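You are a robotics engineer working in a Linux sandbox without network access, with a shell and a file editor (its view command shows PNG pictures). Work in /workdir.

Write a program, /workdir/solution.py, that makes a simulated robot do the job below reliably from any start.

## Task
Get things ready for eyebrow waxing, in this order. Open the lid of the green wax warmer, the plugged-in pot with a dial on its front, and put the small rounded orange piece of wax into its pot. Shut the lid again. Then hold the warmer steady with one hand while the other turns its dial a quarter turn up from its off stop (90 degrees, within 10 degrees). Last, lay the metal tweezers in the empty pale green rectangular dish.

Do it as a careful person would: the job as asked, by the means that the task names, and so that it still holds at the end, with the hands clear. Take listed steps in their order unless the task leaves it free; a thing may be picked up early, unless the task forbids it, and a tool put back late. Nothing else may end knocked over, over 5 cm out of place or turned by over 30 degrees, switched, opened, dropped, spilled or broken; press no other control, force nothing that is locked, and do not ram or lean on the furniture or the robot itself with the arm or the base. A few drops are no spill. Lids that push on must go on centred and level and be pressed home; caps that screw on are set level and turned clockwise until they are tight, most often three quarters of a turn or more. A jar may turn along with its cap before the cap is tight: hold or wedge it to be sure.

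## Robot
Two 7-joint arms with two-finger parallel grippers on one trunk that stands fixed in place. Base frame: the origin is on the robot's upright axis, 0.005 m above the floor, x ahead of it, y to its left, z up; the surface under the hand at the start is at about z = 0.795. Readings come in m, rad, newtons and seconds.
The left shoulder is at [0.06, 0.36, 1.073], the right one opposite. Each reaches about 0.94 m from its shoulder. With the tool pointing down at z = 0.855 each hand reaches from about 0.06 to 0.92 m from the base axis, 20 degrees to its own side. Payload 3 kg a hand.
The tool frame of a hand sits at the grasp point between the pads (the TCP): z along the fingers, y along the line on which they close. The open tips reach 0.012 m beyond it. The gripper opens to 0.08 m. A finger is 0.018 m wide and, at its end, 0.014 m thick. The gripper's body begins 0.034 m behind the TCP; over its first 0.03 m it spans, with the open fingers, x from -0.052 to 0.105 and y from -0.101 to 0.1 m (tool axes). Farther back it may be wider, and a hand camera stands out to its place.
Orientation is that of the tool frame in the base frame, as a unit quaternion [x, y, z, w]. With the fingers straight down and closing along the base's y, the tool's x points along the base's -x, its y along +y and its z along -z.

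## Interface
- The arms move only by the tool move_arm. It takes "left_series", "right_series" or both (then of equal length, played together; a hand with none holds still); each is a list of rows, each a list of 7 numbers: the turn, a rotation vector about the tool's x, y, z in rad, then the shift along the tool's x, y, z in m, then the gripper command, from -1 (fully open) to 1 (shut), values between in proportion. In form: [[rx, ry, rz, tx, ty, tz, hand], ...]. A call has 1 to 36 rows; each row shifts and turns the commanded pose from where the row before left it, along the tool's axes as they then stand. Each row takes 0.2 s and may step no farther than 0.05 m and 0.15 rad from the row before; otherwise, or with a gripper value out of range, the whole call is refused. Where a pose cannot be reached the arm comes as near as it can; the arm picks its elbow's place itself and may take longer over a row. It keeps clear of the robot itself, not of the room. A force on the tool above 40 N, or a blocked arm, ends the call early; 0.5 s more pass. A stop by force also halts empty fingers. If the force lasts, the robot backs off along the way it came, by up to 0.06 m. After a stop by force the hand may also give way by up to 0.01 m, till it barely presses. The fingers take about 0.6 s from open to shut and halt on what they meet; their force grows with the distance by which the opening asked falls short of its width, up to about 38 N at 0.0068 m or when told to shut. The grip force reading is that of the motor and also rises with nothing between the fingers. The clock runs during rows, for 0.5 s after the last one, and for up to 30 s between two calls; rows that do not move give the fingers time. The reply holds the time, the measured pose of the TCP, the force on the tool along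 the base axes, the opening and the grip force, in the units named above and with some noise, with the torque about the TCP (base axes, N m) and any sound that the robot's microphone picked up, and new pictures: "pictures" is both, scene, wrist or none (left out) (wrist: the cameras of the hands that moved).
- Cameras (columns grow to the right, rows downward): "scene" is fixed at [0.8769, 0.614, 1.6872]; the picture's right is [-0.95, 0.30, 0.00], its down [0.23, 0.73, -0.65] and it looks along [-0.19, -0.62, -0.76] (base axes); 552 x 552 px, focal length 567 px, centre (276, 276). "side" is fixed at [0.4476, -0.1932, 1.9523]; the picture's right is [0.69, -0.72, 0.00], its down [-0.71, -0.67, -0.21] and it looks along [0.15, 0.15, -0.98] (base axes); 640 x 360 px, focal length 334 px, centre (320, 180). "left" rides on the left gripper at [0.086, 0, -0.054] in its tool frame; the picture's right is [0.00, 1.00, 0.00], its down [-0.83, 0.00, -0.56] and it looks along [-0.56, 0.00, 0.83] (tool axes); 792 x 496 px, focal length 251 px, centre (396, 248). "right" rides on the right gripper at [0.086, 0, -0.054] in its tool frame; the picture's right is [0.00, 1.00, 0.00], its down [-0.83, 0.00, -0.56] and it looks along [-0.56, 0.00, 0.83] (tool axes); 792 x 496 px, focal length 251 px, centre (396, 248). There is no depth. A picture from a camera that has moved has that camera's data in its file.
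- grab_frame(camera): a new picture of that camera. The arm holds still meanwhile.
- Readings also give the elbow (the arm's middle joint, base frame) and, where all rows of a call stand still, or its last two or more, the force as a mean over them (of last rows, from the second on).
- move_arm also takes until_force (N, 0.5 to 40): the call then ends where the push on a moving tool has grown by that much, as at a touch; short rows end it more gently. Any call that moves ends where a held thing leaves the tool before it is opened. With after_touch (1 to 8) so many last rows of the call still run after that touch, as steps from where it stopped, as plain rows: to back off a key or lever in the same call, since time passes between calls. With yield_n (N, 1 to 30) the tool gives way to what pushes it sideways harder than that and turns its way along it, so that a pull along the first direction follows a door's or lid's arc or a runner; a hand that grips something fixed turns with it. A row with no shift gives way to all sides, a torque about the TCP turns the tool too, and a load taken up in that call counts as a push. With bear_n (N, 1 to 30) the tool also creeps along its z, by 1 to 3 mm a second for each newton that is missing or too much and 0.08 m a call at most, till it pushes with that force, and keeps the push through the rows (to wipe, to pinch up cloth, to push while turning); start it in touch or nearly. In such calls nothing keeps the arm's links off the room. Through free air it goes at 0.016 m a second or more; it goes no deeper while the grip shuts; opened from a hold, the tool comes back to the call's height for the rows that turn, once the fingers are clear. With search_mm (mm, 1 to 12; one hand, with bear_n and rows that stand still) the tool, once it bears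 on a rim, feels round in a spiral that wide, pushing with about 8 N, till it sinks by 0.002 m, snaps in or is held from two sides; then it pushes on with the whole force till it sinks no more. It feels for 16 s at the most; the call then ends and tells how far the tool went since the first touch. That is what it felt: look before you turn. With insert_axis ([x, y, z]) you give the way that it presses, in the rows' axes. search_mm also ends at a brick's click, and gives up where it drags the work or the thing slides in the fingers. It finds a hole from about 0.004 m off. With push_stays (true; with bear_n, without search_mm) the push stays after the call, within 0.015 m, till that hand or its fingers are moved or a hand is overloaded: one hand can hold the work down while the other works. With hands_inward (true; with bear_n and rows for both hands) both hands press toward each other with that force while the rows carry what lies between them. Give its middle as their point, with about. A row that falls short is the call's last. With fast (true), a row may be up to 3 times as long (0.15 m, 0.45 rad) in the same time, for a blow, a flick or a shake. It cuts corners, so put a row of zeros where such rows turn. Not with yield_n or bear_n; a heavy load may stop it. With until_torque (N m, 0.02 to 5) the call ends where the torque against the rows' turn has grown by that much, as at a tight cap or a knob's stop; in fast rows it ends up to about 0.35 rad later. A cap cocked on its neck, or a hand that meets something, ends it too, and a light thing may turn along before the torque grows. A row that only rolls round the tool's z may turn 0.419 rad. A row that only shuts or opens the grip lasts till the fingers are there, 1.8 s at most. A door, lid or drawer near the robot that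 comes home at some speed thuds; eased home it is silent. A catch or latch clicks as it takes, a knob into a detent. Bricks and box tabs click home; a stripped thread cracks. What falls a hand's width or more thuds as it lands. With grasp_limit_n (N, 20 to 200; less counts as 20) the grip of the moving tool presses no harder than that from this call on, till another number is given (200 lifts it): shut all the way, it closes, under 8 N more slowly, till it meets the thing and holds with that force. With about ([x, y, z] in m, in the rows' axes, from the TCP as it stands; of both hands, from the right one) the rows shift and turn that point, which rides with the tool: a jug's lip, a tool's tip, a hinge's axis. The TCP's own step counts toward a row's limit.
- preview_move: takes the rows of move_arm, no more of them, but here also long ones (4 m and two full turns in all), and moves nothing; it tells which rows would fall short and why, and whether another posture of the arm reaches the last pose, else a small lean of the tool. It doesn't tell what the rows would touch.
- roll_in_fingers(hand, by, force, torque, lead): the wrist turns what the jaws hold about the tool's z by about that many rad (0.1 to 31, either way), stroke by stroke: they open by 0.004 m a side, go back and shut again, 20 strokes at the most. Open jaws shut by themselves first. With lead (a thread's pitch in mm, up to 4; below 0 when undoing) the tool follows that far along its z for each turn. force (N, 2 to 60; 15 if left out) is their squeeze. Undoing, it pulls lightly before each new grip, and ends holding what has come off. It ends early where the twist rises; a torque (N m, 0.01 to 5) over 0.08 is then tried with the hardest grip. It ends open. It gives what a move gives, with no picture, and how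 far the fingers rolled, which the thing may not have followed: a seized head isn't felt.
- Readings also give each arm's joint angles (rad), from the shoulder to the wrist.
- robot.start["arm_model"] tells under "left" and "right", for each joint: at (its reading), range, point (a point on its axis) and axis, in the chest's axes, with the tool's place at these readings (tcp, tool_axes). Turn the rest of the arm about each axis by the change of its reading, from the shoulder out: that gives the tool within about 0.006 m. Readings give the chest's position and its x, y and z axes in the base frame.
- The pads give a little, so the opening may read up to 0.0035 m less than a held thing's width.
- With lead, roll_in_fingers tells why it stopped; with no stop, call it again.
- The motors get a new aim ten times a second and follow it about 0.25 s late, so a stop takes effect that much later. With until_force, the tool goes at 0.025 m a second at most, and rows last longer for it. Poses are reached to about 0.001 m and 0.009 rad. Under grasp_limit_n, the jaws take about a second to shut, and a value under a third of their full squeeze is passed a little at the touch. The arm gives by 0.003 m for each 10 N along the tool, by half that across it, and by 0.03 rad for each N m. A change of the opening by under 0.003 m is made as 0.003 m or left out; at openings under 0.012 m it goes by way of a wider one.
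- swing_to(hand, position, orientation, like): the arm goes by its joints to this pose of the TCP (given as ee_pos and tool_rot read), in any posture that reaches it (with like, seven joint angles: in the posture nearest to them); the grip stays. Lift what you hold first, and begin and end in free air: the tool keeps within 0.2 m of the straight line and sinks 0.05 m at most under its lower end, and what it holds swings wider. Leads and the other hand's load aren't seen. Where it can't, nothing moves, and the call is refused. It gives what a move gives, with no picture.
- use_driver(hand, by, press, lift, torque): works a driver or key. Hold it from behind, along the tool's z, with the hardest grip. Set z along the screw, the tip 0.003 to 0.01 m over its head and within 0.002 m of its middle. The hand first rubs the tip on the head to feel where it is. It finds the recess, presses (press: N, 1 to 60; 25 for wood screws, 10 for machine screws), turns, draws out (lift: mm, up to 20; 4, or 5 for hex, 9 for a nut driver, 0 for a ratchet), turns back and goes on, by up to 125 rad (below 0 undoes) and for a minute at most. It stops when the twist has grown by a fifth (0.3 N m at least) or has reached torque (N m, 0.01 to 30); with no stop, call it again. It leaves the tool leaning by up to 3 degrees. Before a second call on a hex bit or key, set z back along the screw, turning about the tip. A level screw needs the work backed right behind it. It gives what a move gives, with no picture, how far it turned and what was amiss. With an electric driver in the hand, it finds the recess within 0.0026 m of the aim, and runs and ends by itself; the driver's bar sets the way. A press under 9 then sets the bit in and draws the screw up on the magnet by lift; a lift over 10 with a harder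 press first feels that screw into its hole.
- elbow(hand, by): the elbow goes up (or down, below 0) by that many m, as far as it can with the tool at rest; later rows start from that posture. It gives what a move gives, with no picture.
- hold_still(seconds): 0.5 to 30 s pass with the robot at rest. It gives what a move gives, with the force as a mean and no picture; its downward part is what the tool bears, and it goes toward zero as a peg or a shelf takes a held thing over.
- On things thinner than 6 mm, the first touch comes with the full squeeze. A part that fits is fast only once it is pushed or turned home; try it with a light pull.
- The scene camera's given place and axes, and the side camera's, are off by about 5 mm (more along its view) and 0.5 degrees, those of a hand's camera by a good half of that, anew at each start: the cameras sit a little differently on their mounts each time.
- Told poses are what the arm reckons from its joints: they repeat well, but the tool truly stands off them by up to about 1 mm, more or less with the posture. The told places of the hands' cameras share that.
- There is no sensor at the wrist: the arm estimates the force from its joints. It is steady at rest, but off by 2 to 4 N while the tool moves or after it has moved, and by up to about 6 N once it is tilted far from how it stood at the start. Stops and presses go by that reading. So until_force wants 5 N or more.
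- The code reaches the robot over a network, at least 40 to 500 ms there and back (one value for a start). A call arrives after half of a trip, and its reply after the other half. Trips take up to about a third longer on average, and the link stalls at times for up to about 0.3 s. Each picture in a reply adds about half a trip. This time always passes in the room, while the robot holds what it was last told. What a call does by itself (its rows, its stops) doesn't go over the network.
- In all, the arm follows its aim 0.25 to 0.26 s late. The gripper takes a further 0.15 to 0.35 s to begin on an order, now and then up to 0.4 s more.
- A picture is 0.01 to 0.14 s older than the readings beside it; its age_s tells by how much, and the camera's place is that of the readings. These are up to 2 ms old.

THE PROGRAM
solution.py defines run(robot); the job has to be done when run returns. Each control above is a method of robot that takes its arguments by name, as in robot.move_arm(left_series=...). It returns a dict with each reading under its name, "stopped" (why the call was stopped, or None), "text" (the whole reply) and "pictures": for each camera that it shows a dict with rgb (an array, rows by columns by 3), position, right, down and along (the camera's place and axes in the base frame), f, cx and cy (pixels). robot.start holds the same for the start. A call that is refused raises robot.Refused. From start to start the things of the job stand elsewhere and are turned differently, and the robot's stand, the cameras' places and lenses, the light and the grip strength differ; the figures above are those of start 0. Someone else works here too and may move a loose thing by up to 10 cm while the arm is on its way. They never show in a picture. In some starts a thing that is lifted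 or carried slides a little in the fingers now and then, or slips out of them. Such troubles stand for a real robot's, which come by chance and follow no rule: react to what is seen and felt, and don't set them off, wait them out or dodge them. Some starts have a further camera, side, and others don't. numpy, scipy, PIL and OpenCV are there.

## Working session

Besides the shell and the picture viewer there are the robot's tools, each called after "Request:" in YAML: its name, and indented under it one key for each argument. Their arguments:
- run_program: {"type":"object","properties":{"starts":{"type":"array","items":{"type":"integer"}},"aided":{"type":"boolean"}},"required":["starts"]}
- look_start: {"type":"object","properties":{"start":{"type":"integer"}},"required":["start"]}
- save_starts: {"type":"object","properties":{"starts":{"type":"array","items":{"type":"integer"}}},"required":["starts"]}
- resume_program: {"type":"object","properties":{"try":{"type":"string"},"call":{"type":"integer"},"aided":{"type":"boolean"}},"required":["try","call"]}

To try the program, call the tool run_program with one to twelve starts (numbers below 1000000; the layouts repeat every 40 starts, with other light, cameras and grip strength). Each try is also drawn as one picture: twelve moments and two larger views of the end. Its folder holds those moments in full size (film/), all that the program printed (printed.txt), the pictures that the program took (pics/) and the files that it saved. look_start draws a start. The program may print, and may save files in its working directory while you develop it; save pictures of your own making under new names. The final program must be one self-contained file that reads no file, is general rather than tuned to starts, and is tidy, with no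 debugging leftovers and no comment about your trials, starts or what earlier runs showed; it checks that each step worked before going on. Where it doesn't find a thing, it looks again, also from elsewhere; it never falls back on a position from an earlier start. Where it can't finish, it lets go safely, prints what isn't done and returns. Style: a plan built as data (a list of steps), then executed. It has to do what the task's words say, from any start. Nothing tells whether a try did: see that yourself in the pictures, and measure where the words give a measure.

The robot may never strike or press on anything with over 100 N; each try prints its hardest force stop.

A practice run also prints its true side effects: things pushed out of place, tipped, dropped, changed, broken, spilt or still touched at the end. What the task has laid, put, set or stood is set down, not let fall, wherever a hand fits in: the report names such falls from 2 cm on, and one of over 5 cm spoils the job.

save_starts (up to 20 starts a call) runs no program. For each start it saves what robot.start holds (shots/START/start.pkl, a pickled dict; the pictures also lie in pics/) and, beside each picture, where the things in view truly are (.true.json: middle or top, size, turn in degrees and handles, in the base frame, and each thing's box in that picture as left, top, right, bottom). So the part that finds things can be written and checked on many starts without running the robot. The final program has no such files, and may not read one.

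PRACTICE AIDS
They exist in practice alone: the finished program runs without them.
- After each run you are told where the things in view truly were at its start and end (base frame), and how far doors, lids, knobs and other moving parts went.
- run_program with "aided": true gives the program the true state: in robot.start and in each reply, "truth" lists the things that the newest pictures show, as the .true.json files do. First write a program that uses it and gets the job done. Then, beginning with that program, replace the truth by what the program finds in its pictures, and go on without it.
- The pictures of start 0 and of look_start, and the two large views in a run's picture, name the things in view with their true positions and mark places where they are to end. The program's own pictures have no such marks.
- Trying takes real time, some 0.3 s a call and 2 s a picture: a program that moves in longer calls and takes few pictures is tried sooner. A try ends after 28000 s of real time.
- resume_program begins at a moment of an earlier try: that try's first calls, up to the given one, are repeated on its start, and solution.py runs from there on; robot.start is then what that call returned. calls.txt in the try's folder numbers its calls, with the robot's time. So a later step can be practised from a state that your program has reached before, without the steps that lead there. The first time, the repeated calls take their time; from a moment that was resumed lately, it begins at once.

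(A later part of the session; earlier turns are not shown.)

Request:
run_program:
  starts: [2057,2015,2022,2026,2030,2035,2038]

```text
start 2057: the simulator could not run this start; take another

start 2015: the simulator could not run this start; take another

start 2022: the program ran to its end; ended at 309 s after 156 calls; force stops 0; side effects: none; picture: runs/041_start2022/film.png
truly, at the start (base frame, m): wax warmer lid middle [0.832, -0.063, 0.9], turned to -0.0 degrees (shut 0.0, open 100.0); wax block middle [0.455, 0.211, 0.801], turned 28.0 degrees; wax warmer middle [0.83, -0.063, 0.841], turned -93.0 degrees; wax warmer dial middle [0.744, -0.049, 0.833], turned to 0.0 degrees (shut 0.0, open 140.0); tweezers middle [0.632, 0.001, 0.795], turned 141.0 degrees; wax dish middle [0.369, -0.084, 0.801], turned 162.0 degrees; dabber dish middle [0.602, -0.182, 0.882], slid to -0.0 (shut 0.0, open 0.004); hot roller middle [0.643, 0.171, 0.823], turned -93.0 degrees; hot roller middle [0.647, 0.251, 0.823], turned -93.0 degrees; hot roller middle [0.692, 0.208, 0.823], turned -93.0 degrees; polish remover dabber middle [0.602, -0.182, 0.833], turned -93.0 degrees; makeup mirror head middle [0.841, -0.304, 1.024], turned to 0.0 degrees (shut 0.0, open 40.0); hot roller middle [0.696, 0.288, 0.823], turned -93.0 degrees; gel pot lid middle [0.596, -0.291, 0.819], turned -93.0 degrees; spare toothbrush head middle [0.62, 0.373, 0.83], turned -93.0 degrees
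truly, at the end (base frame, m): wax warmer lid middle [0.827, -0.063, 0.9], turned to -0.0 degrees (shut 0.0, open 100.0); wax block middle [42.875, 15.413, -99.999], turned 25.0 degrees; wax warmer middle [0.824, -0.063, 0.841], turned -92.0 degrees; wax warmer dial middle [0.739, -0.05, 0.833], turned to 88.5 degrees (shut 0.0, open 140.0); tweezers middle [0.368, -0.082, 0.799], turned 74.0 degrees; wax dish middle [0.369, -0.084, 0.801], turned 162.0 degrees; fifth false fingernail middle [0.59, -0.423, 0.812], turned -93.0 degrees; fourth false fingernail middle [0.591, -0.407, 0.812], turned -93.0 degrees; third false fingernail middle [0.591, -0.391, 0.812], turned -93.0 degrees; spare toothbrush head middle [0.621, 0.403, 0.83], turned -93.0 degrees; second false fingernail middle [0.592, -0.375, 0.812], turned -93.0 degrees; spare toothbrush head middle [0.62, 0.373, 0.83], turned -93.0 degrees; first false fingernail middle [0.593, -0.359, 0.812], turned -93.0 degrees; press-on nail stand middle [0.591, -0.391, 0.801], turned -93.0 degrees; gel pot lid middle [0.596, -0.291, 0.819], turned -93.0 degrees; fifth false fingernail middle [0.64, -0.426, 0.812], turned -93.0 degrees
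truly, parts that move: wax warmer lid turns from 0 (shut) to 100 (open) degrees: -0 at the start, -0 to 92.6 on the way, -0 at the end; wax warmer dial turns from 0 (shut) to 140 (open) degrees: 0 at the start, 0 to 88.5 on the way, 88.5 at the end; dabber dish slides from 0 (shut) to 4 (open) mm: -0 at the start, -0 to -0 on the way, -0 at the end; makeup mirror head turns from 0 (shut) to 40 (open) degrees: 0 at the start, 0 to 0 on the way, 0 at the end; mirror light button slides from 0 (shut) to 2 (open) mm: -0 at the start, -0 to -0 on the way, -0 at the end; roller set switch turns from -11 (shut) to 11 (open) degrees: -11 at the start, -11 to -11 on the way, -11 at the end; roller set lid turns from 0 (shut) to 92 (open) degrees: -0 at the start, -0 to -0 on the way, -0 at the end; sanitizer box lid turns from 0 (shut) to 100 (open) degrees: -0 at the start, -0 to -0 on the way, -0 at the end
Done.

start 2026: the program ran to its end; ended at 307 s after 151 calls; force stops 0; side effects: none; picture: runs/041_start2026/film.png
truly, at the start (base frame, m): wax warmer lid middle [0.785, -0.043, 0.916], turned to -0.0 degrees (shut 0.0, open 100.0); wax block middle [0.512, 0.017, 0.817], turned -161.0 degrees; wax warmer middle [0.782, -0.043, 0.857], turned -92.0 degrees; wax warmer dial middle [0.697, -0.03, 0.849], turned to 0.0 degrees (shut 0.0, open 140.0); tweezers middle [0.475, 0.186, 0.811], turned -174.0 degrees; wax dish middle [0.409, -0.188, 0.817], turned -152.0 degrees; roller set lid middle [0.794, 0.247, 0.898], turned to -0.0 degrees (shut 0.0, open 92.0); hot roller middle [0.639, 0.226, 0.839], turned -92.0 degrees; hot roller middle [0.591, 0.187, 0.839], turned -92.0 degrees; dabber dish middle [0.557, -0.166, 0.898], slid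 to -0.0 (shut 0.0, open 0.004); hot roller middle [0.593, 0.267, 0.839], turned -92.0 degrees; hot roller middle [0.642, 0.306, 0.839], turned -92.0 degrees; roller set switch middle [0.715, 0.179, 0.829], turned to -11.0 degrees (shut -11.0, open 11.0); makeup mirror head middle [0.798, -0.283, 1.04], turned to 0.0 degrees (shut 0.0, open 40.0); hot roller set plug middle [0.993, 0.101, 1.028], turned -92.0 degrees; hot roller set middle [0.795, 0.247, 0.831], turned -92.0 degrees
truly, at the end (base frame, m): wax warmer lid middle [0.782, -0.043, 0.916], turned to -0.0 degrees (shut 0.0, open 100.0); wax block middle [42.53, 16.218, -99.983], turned -177.0 degrees; wax warmer middle [0.779, -0.043, 0.857], turned -91.0 degrees; wax warmer dial middle [0.694, -0.031, 0.849], turned to 89.8 degrees (shut 0.0, open 140.0); tweezers middle [0.406, -0.187, 0.815], turned 122.0 degrees; wax dish middle [0.409, -0.188, 0.817], turned -152.0 degrees; spare toothbrush head middle [0.565, 0.419, 0.846], turned -92.0 degrees; spare toothbrush head middle [0.564, 0.389, 0.846], turned -92.0 degrees; fifth false fingernail middle [0.549, -0.408, 0.828], turned -92.0 degrees; fourth false fingernail middle [0.55, -0.392, 0.828], turned -92.0 degrees; third false fingernail middle [0.55, -0.376, 0.828], turned -92.0 degrees; second false fingernail middle [0.551, -0.36, 0.828], turned -92.0 degrees; first false fingernail middle [0.551, -0.344, 0.828], turned -92.0 degrees; press-on nail stand middle [0.55, -0.376, 0.817], turned -92.0 degrees; fifth false fingernail middle [0.599, -0.409, 0.828], turned -92.0 degrees; fourth false fingernail middle [0.6, -0.393, 0.828], turned -92.0 degrees
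truly, parts that move: wax warmer lid turns from 0 (shut) to 100 (open) degrees: -0 at the start, -0 to 92.7 on the way, -0 at the end; wax warmer dial turns from 0 (shut) to 140 (open) degrees: 0 at the start, 0 to 89.9 on the way, 89.8 at the end; roller set lid turns from 0 (shut) to 92 (open) degrees: -0 at the start, -0 to -0 on the way, -0 at the end; dabber dish slides from 0 (shut) to 4 (open) mm: -0 at the start, -0 to -0 on the way, -0 at the end; roller set switch turns from -11 (shut) to 11 (open) degrees: -11 at the start, -11 to -11 on the way, -11 at the end; makeup mirror head turns from 0 (shut) to 40 (open) degrees: 0 at the start, 0 to 0 on the way, 0 at the end; mirror light button slides from 0 (shut) to 2 (open) mm: -0 at the start, -0 to -0 on the way, -0 at the end; nail care drawer slides from 0 (shut) to 425 (open) mm: 0 at the start, 0 to 0 on the way, 0 at the end
Done.

start 2030: the program ran to its end; ended at 329 s after 159 calls; force stops 0; side effects: none; picture: runs/041_start2030/film.png
truly, at the start (base frame, m): wax warmer lid middle [0.822, 0.009, 0.911], turned to 9.4 degrees (shut 0.0, open 100.0); wax block middle [0.565, 0.377, 0.801], turned -41.0 degrees; wax warmer middle [0.817, 0.009, 0.841], turned -92.0 degrees; wax warmer dial middle [0.732, 0.022, 0.833], turned to 0.0 degrees (shut 0.0, open 140.0); tweezers middle [0.437, 0.213, 0.795], turned 0.0 degrees; wax dish middle [0.392, -0.292, 0.801], turned 79.0 degrees; dabber dish middle [0.591, -0.113, 0.882], slid to -0.0 (shut 0.0, open 0.004); hot roller middle [0.63, 0.32, 0.823], turned -92.0 degrees; hot roller middle [0.627, 0.24, 0.823], turned -92.0 degrees; makeup mirror head middle [0.832, -0.231, 1.024], turned to 0.0 degrees (shut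 0.0, open 40.0); hot roller middle [0.675, 0.278, 0.823], turned -92.0 degrees; hot roller middle [0.678, 0.358, 0.823], turned -92.0 degrees; roller set lid middle [0.83, 0.299, 0.882], turned to -0.0 degrees (shut 0.0, open 92.0); spare toothbrush head middle [0.601, 0.442, 0.83], turned -92.0 degrees; polish remover dabber middle [0.591, -0.113, 0.833], turned -92.0 degrees; spare toothbrush head middle [0.602, 0.472, 0.83], turned -92.0 degrees
truly, at the end (base frame, m): wax warmer lid middle [0.82, 0.008, 0.9], turned to -0.0 degrees (shut 0.0, open 100.0); wax block middle [42.641, 16.074, -99.999], turned -61.0 degrees; wax warmer middle [0.817, 0.008, 0.841], turned -91.0 degrees; wax warmer dial middle [0.731, 0.019, 0.833], turned to 92.9 degrees (shut 0.0, open 140.0); tweezers middle [0.39, -0.292, 0.799], turned -13.0 degrees; wax dish middle [0.392, -0.292, 0.801], turned 79.0 degrees; spare toothbrush head middle [0.601, 0.442, 0.83], turned -92.0 degrees; spare toothbrush head middle [0.602, 0.472, 0.83], turned -92.0 degrees; fifth false fingernail middle [0.583, -0.355, 0.811], turned -92.0 degrees; fourth false fingernail middle [0.583, -0.339, 0.811], turned -92.0 degrees; third false fingernail middle [0.584, -0.323, 0.811], turned -92.0 degrees; second false fingernail middle [0.584, -0.307, 0.811], turned -92.0 degrees; press-on nail stand middle [0.584, -0.323, 0.801], turned -92.0 degrees; first false fingernail middle [0.585, -0.291, 0.811], turned -92.0 degrees; hot roller middle [0.63, 0.32, 0.823], turned -92.0 degrees
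truly, parts that move: wax warmer lid turns from 0 (shut) to 100 (open) degrees: 9.4 at the start, -0 to 92.9 on the way, -0 at the end; wax warmer dial turns from 0 (shut) to 140 (open) degrees: 0 at the start, 0 to 92.9 on the way, 92.9 at the end; dabber dish slides from 0 (shut) to 4 (open) mm: -0 at the start, -0 to -0 on the way, -0 at the end; makeup mirror head turns from 0 (shut) to 40 (open) degrees: 0 at the start, 0 to 0 on the way, 0 at the end; roller set lid turns from 0 (shut) to 92 (open) degrees: -0 at the start, -0 to -0 on the way, -0 at the end; mirror light button slides from 0 (shut) to 2 (open) mm: -0 at the start, -0 to -0 on the way, -0 at the end; roller set switch turns from -11 (shut) to 11 (open) degrees: -11 at the start, -11 to -11 on the way, -11 at the end; sanitizer start button slides from 0 (shut) to 2 (open) mm: -0 at the start, -0 to -0 on the way, -0 at the end
Done.

start 2035: the program ran to its end; ended at 333 s after 154 calls; force stops 0; side effects: none; picture: runs/041_start2035/film.png
truly, at the start (base frame, m): wax warmer lid middle [0.879, 0.031, 0.915], turned to -0.0 degrees (shut 0.0, open 100.0); wax block middle [0.38, 0.263, 0.815], turned -30.0 degrees; wax warmer middle [0.876, 0.031, 0.855], turned -85.0 degrees; wax warmer dial middle [0.79, 0.034, 0.847], turned to 0.0 degrees (shut 0.0, open 140.0); tweezers middle [0.453, -0.086, 0.809], turned -135.0 degrees; wax dish middle [0.463, -0.313, 0.815], turned -19.0 degrees; hot roller middle [0.661, 0.238, 0.837], turned -85.0 degrees; hot roller middle [0.655, 0.318, 0.837], turned -85.0 degrees; hot roller middle [0.705, 0.282, 0.837], turned -85.0 degrees; hot roller middle [0.698, 0.362, 0.837], turned -85.0 degrees; spare toothbrush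 head middle [0.612, 0.436, 0.844], turned -85.0 degrees; spare toothbrush head middle [0.61, 0.466, 0.844], turned -85.0 degrees; dabber dish middle [0.666, -0.116, 0.896], slid to -0.0 (shut 0.0, open 0.004); roller set lid middle [0.856, 0.32, 0.897], turned to -0.0 degrees (shut 0.0, open 92.0); roller set switch middle [0.785, 0.244, 0.827], turned to -11.0 degrees (shut -11.0, open 11.0)
truly, at the end (base frame, m): wax warmer lid middle [0.877, 0.03, 0.915], turned to -0.0 degrees (shut 0.0, open 100.0); wax block middle [40.581, 20.789, -99.985], turned -10.0 degrees; wax warmer middle [0.874, 0.03, 0.855], turned -85.0 degrees; wax warmer dial middle [0.788, 0.032, 0.847], turned to 88.6 degrees (shut 0.0, open 140.0); tweezers middle [0.462, -0.312, 0.813], turned -110.0 degrees; wax dish middle [0.463, -0.313, 0.815], turned -19.0 degrees; spare toothbrush head middle [0.61, 0.466, 0.844], turned -85.0 degrees; spare toothbrush head middle [0.612, 0.436, 0.844], turned -85.0 degrees
truly, parts that move: wax warmer lid turns from 0 (shut) to 100 (open) degrees: -0 at the start, -0 to 85.4 on the way, -0 at the end; wax warmer dial turns from 0 (shut) to 140 (open) degrees: 0 at the start, 0 to 88.6 on the way, 88.6 at the end; dabber dish slides from 0 (shut) to 4 (open) mm: -0 at the start, -0 to -0 on the way, -0 at the end; roller set lid turns from 0 (shut) to 92 (open) degrees: -0 at the start, -0 to -0 on the way, -0 at the end; roller set switch turns from -11 (shut) to 11 (open) degrees: -11 at the start, -11 to -11 on the way, -11 at the end; makeup mirror head turns from 0 (shut) to 40 (open) degrees: 0 at the start, 0 to 0 on the way, 0 at the end; mirror light button slides from 0 (shut) to 2 (open) mm: -0 at the start, -0 to -0 on the way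, -0 at the end; nail care drawer slides from 0 (shut) to 425 (open) mm: 47.9 at the start, 47.9 to 47.9 on the way, 47.9 at the end
Done.

start 2038: the program ran to its end; ended at 382 s after 157 calls; force stops 0; side effects: none; picture: runs/041_start2038/film.png
truly, at the start (base frame, m): wax warmer lid middle [0.853, -0.12, 0.919], turned to 15.1 degrees (shut 0.0, open 100.0); wax block middle [0.562, -0.031, 0.802], turned -177.0 degrees; wax warmer middle [0.846, -0.119, 0.842], turned -97.0 degrees; wax warmer dial middle [0.762, -0.099, 0.834], turned to 0.0 degrees (shut 0.0, open 140.0); tweezers middle [0.46, -0.136, 0.796], turned 92.0 degrees; wax dish middle [0.361, -0.377, 0.802], turned 94.0 degrees; dabber dish middle [0.61, -0.221, 0.883], slid to -0.0 (shut 0.0, open 0.004); gel pot lid middle [0.597, -0.33, 0.82], turned -97.0 degrees; first false fingernail middle [0.589, -0.398, 0.812], turned -97.0 degrees; second false fingernail middle [0.587, -0.414, 0.812], turned -97.0 degrees; third false fingernail middle [0.585, -0.43, 0.812], turned -97.0 degrees; polish remover dabber middle [0.61, -0.221, 0.834], turned -97.0 degrees; fourth false fingernail middle [0.583, -0.446, 0.812], turned -97.0 degrees; gel polish pot middle [0.597, -0.33, 0.804], turned -97.0 degrees; fifth false fingernail middle [0.581, -0.461, 0.812], turned -97.0 degrees; press-on nail stand middle [0.585, -0.43, 0.802], turned -97.0 degrees
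truly, at the end (base frame, m): wax warmer lid middle [0.851, -0.119, 0.901], turned to -0.0 degrees (shut 0.0, open 100.0); wax block middle [43.891, 12.309, -99.998], turned 174.0 degrees; wax warmer middle [0.848, -0.119, 0.842], turned -95.0 degrees; wax warmer dial middle [0.764, -0.101, 0.834], turned to 89.3 degrees (shut 0.0, open 140.0); tweezers middle [0.36, -0.375, 0.8], turned 6.0 degrees; wax dish middle [0.361, -0.377, 0.802], turned 94.0 degrees; fifth false fingernail middle [0.581, -0.461, 0.812], turned -97.0 degrees; fourth false fingernail middle [0.583, -0.446, 0.812], turned -97.0 degrees; third false fingernail middle [0.585, -0.43, 0.812], turned -97.0 degrees; second false fingernail middle [0.587, -0.414, 0.812], turned -97.0 degrees; first false fingernail middle [0.589, -0.398, 0.812], turned -97.0 degrees; press-on nail stand middle [0.585, -0.43, 0.802], turned -97.0 degrees; gel pot lid middle [0.597, -0.33, 0.82], turned -97.0 degrees; dabber dish middle [0.61, -0.221, 0.883], slid to -0.0 (shut 0.0, open 0.004); fifth false fingernail middle [0.631, -0.468, 0.812], turned -97.0 degrees; fourth false fingernail middle [0.633, -0.452, 0.812], turned -97.0 degrees
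truly, parts that move: wax warmer lid turns from 0 (shut) to 100 (open) degrees: 15.1 at the start, -0 to 92.5 on the way, -0 at the end; wax warmer dial turns from 0 (shut) to 140 (open) degrees: 0 at the start, 0 to 89.3 on the way, 89.3 at the end; dabber dish slides from 0 (shut) to 4 (open) mm: -0 at the start, -0 to -0 on the way, -0 at the end; makeup mirror head turns from 0 (shut) to 40 (open) degrees: 0 at the start, 0 to 0 on the way, 0 at the end; mirror light button slides from 0 (shut) to 2 (open) mm: -0 at the start, -0 to -0 on the way, -0 at the end; roller set switch turns from -11 (shut) to 11 (open) degrees: -11 at the start, -11 to -11 on the way, -11 at the end; roller set lid turns from 0 (shut) to 92 (open) degrees: -0 at the start, -0 to -0 on the way, -0 at the end; nail care drawer slides from 0 (shut) to 425 (open) mm: 33.3 at the start, 33.3 to 33.3 on the way, 33.3 at the end
Done.
```

View /workdir/pics/pots.png

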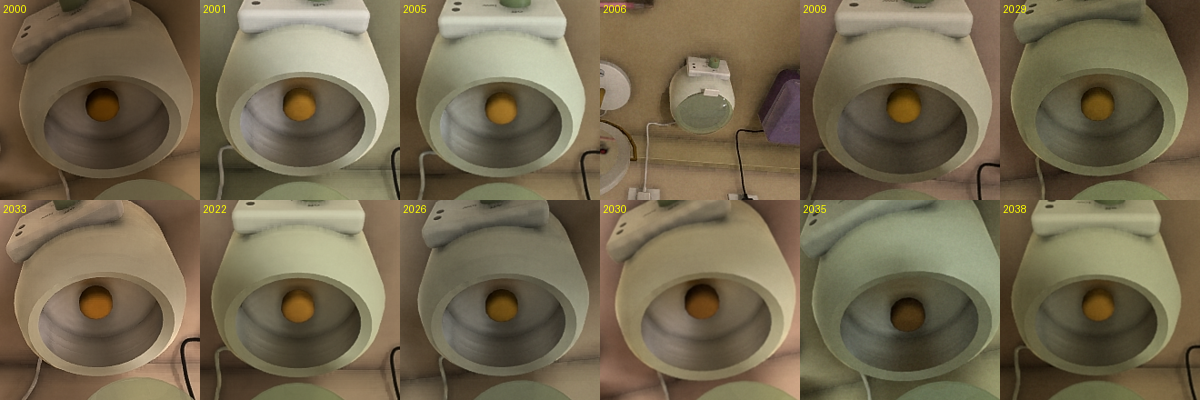

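View /workdir/runs/041_start2038/film.png

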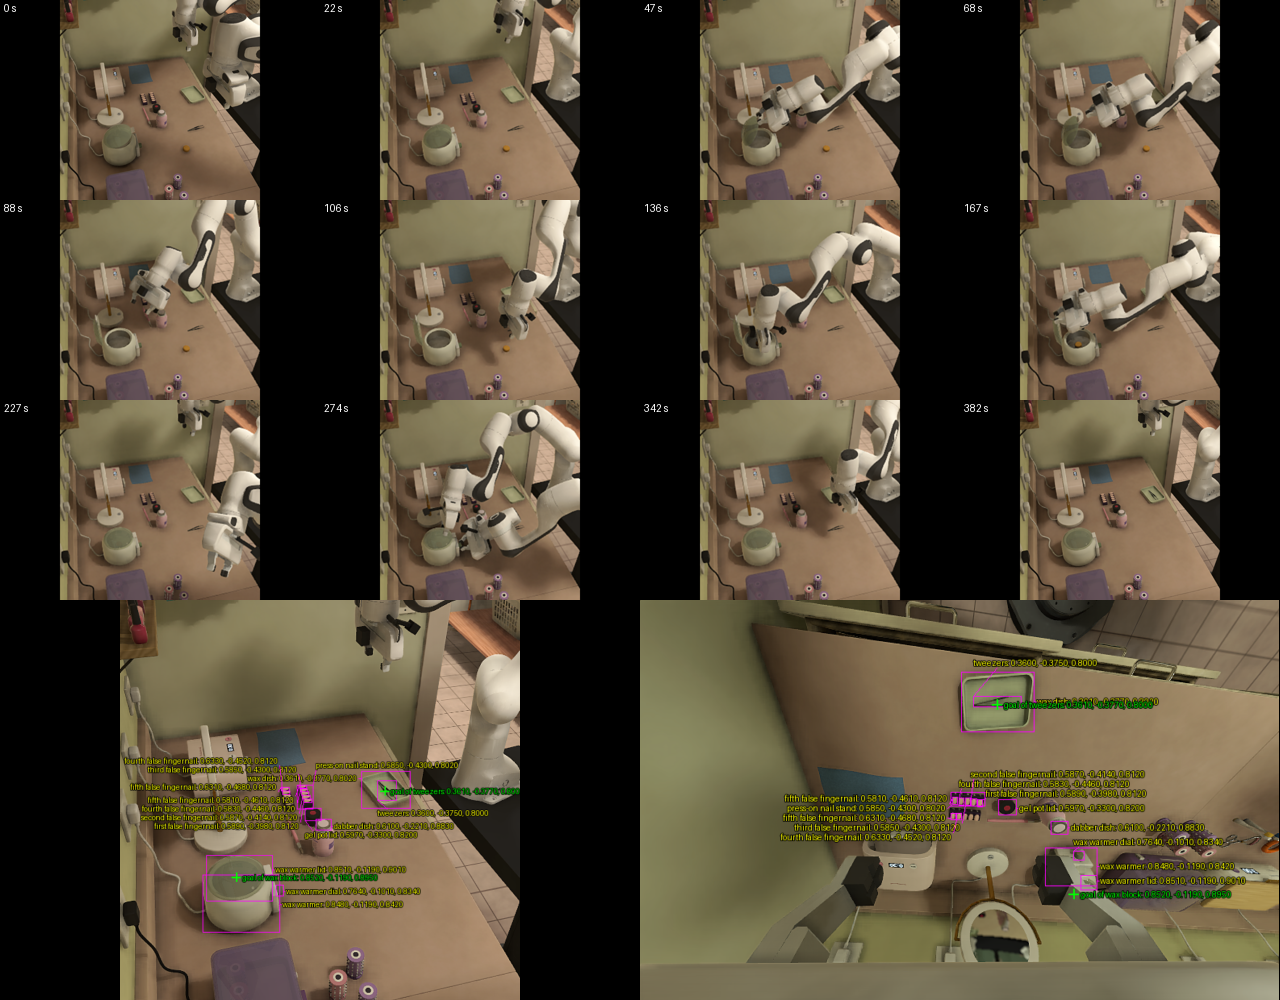

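```bash
cd /workdir && sed -i 's|np.hypot(\*v\[:2\])/abs(v\[2\])|np.hypot(*v[:2])/abs(v[2])+(abs(v[2])>.25)|' dev/pots.py && python dev/pots.py && python -c "
from PIL import Image; Image.open('pics/pots.png').crop((600,0,800,200)).save('pics/pot2006.png')"
```

```text
(no output)
```

View /workdir/pics/pot2006.png

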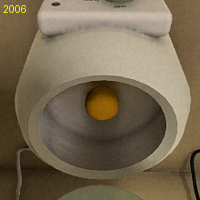

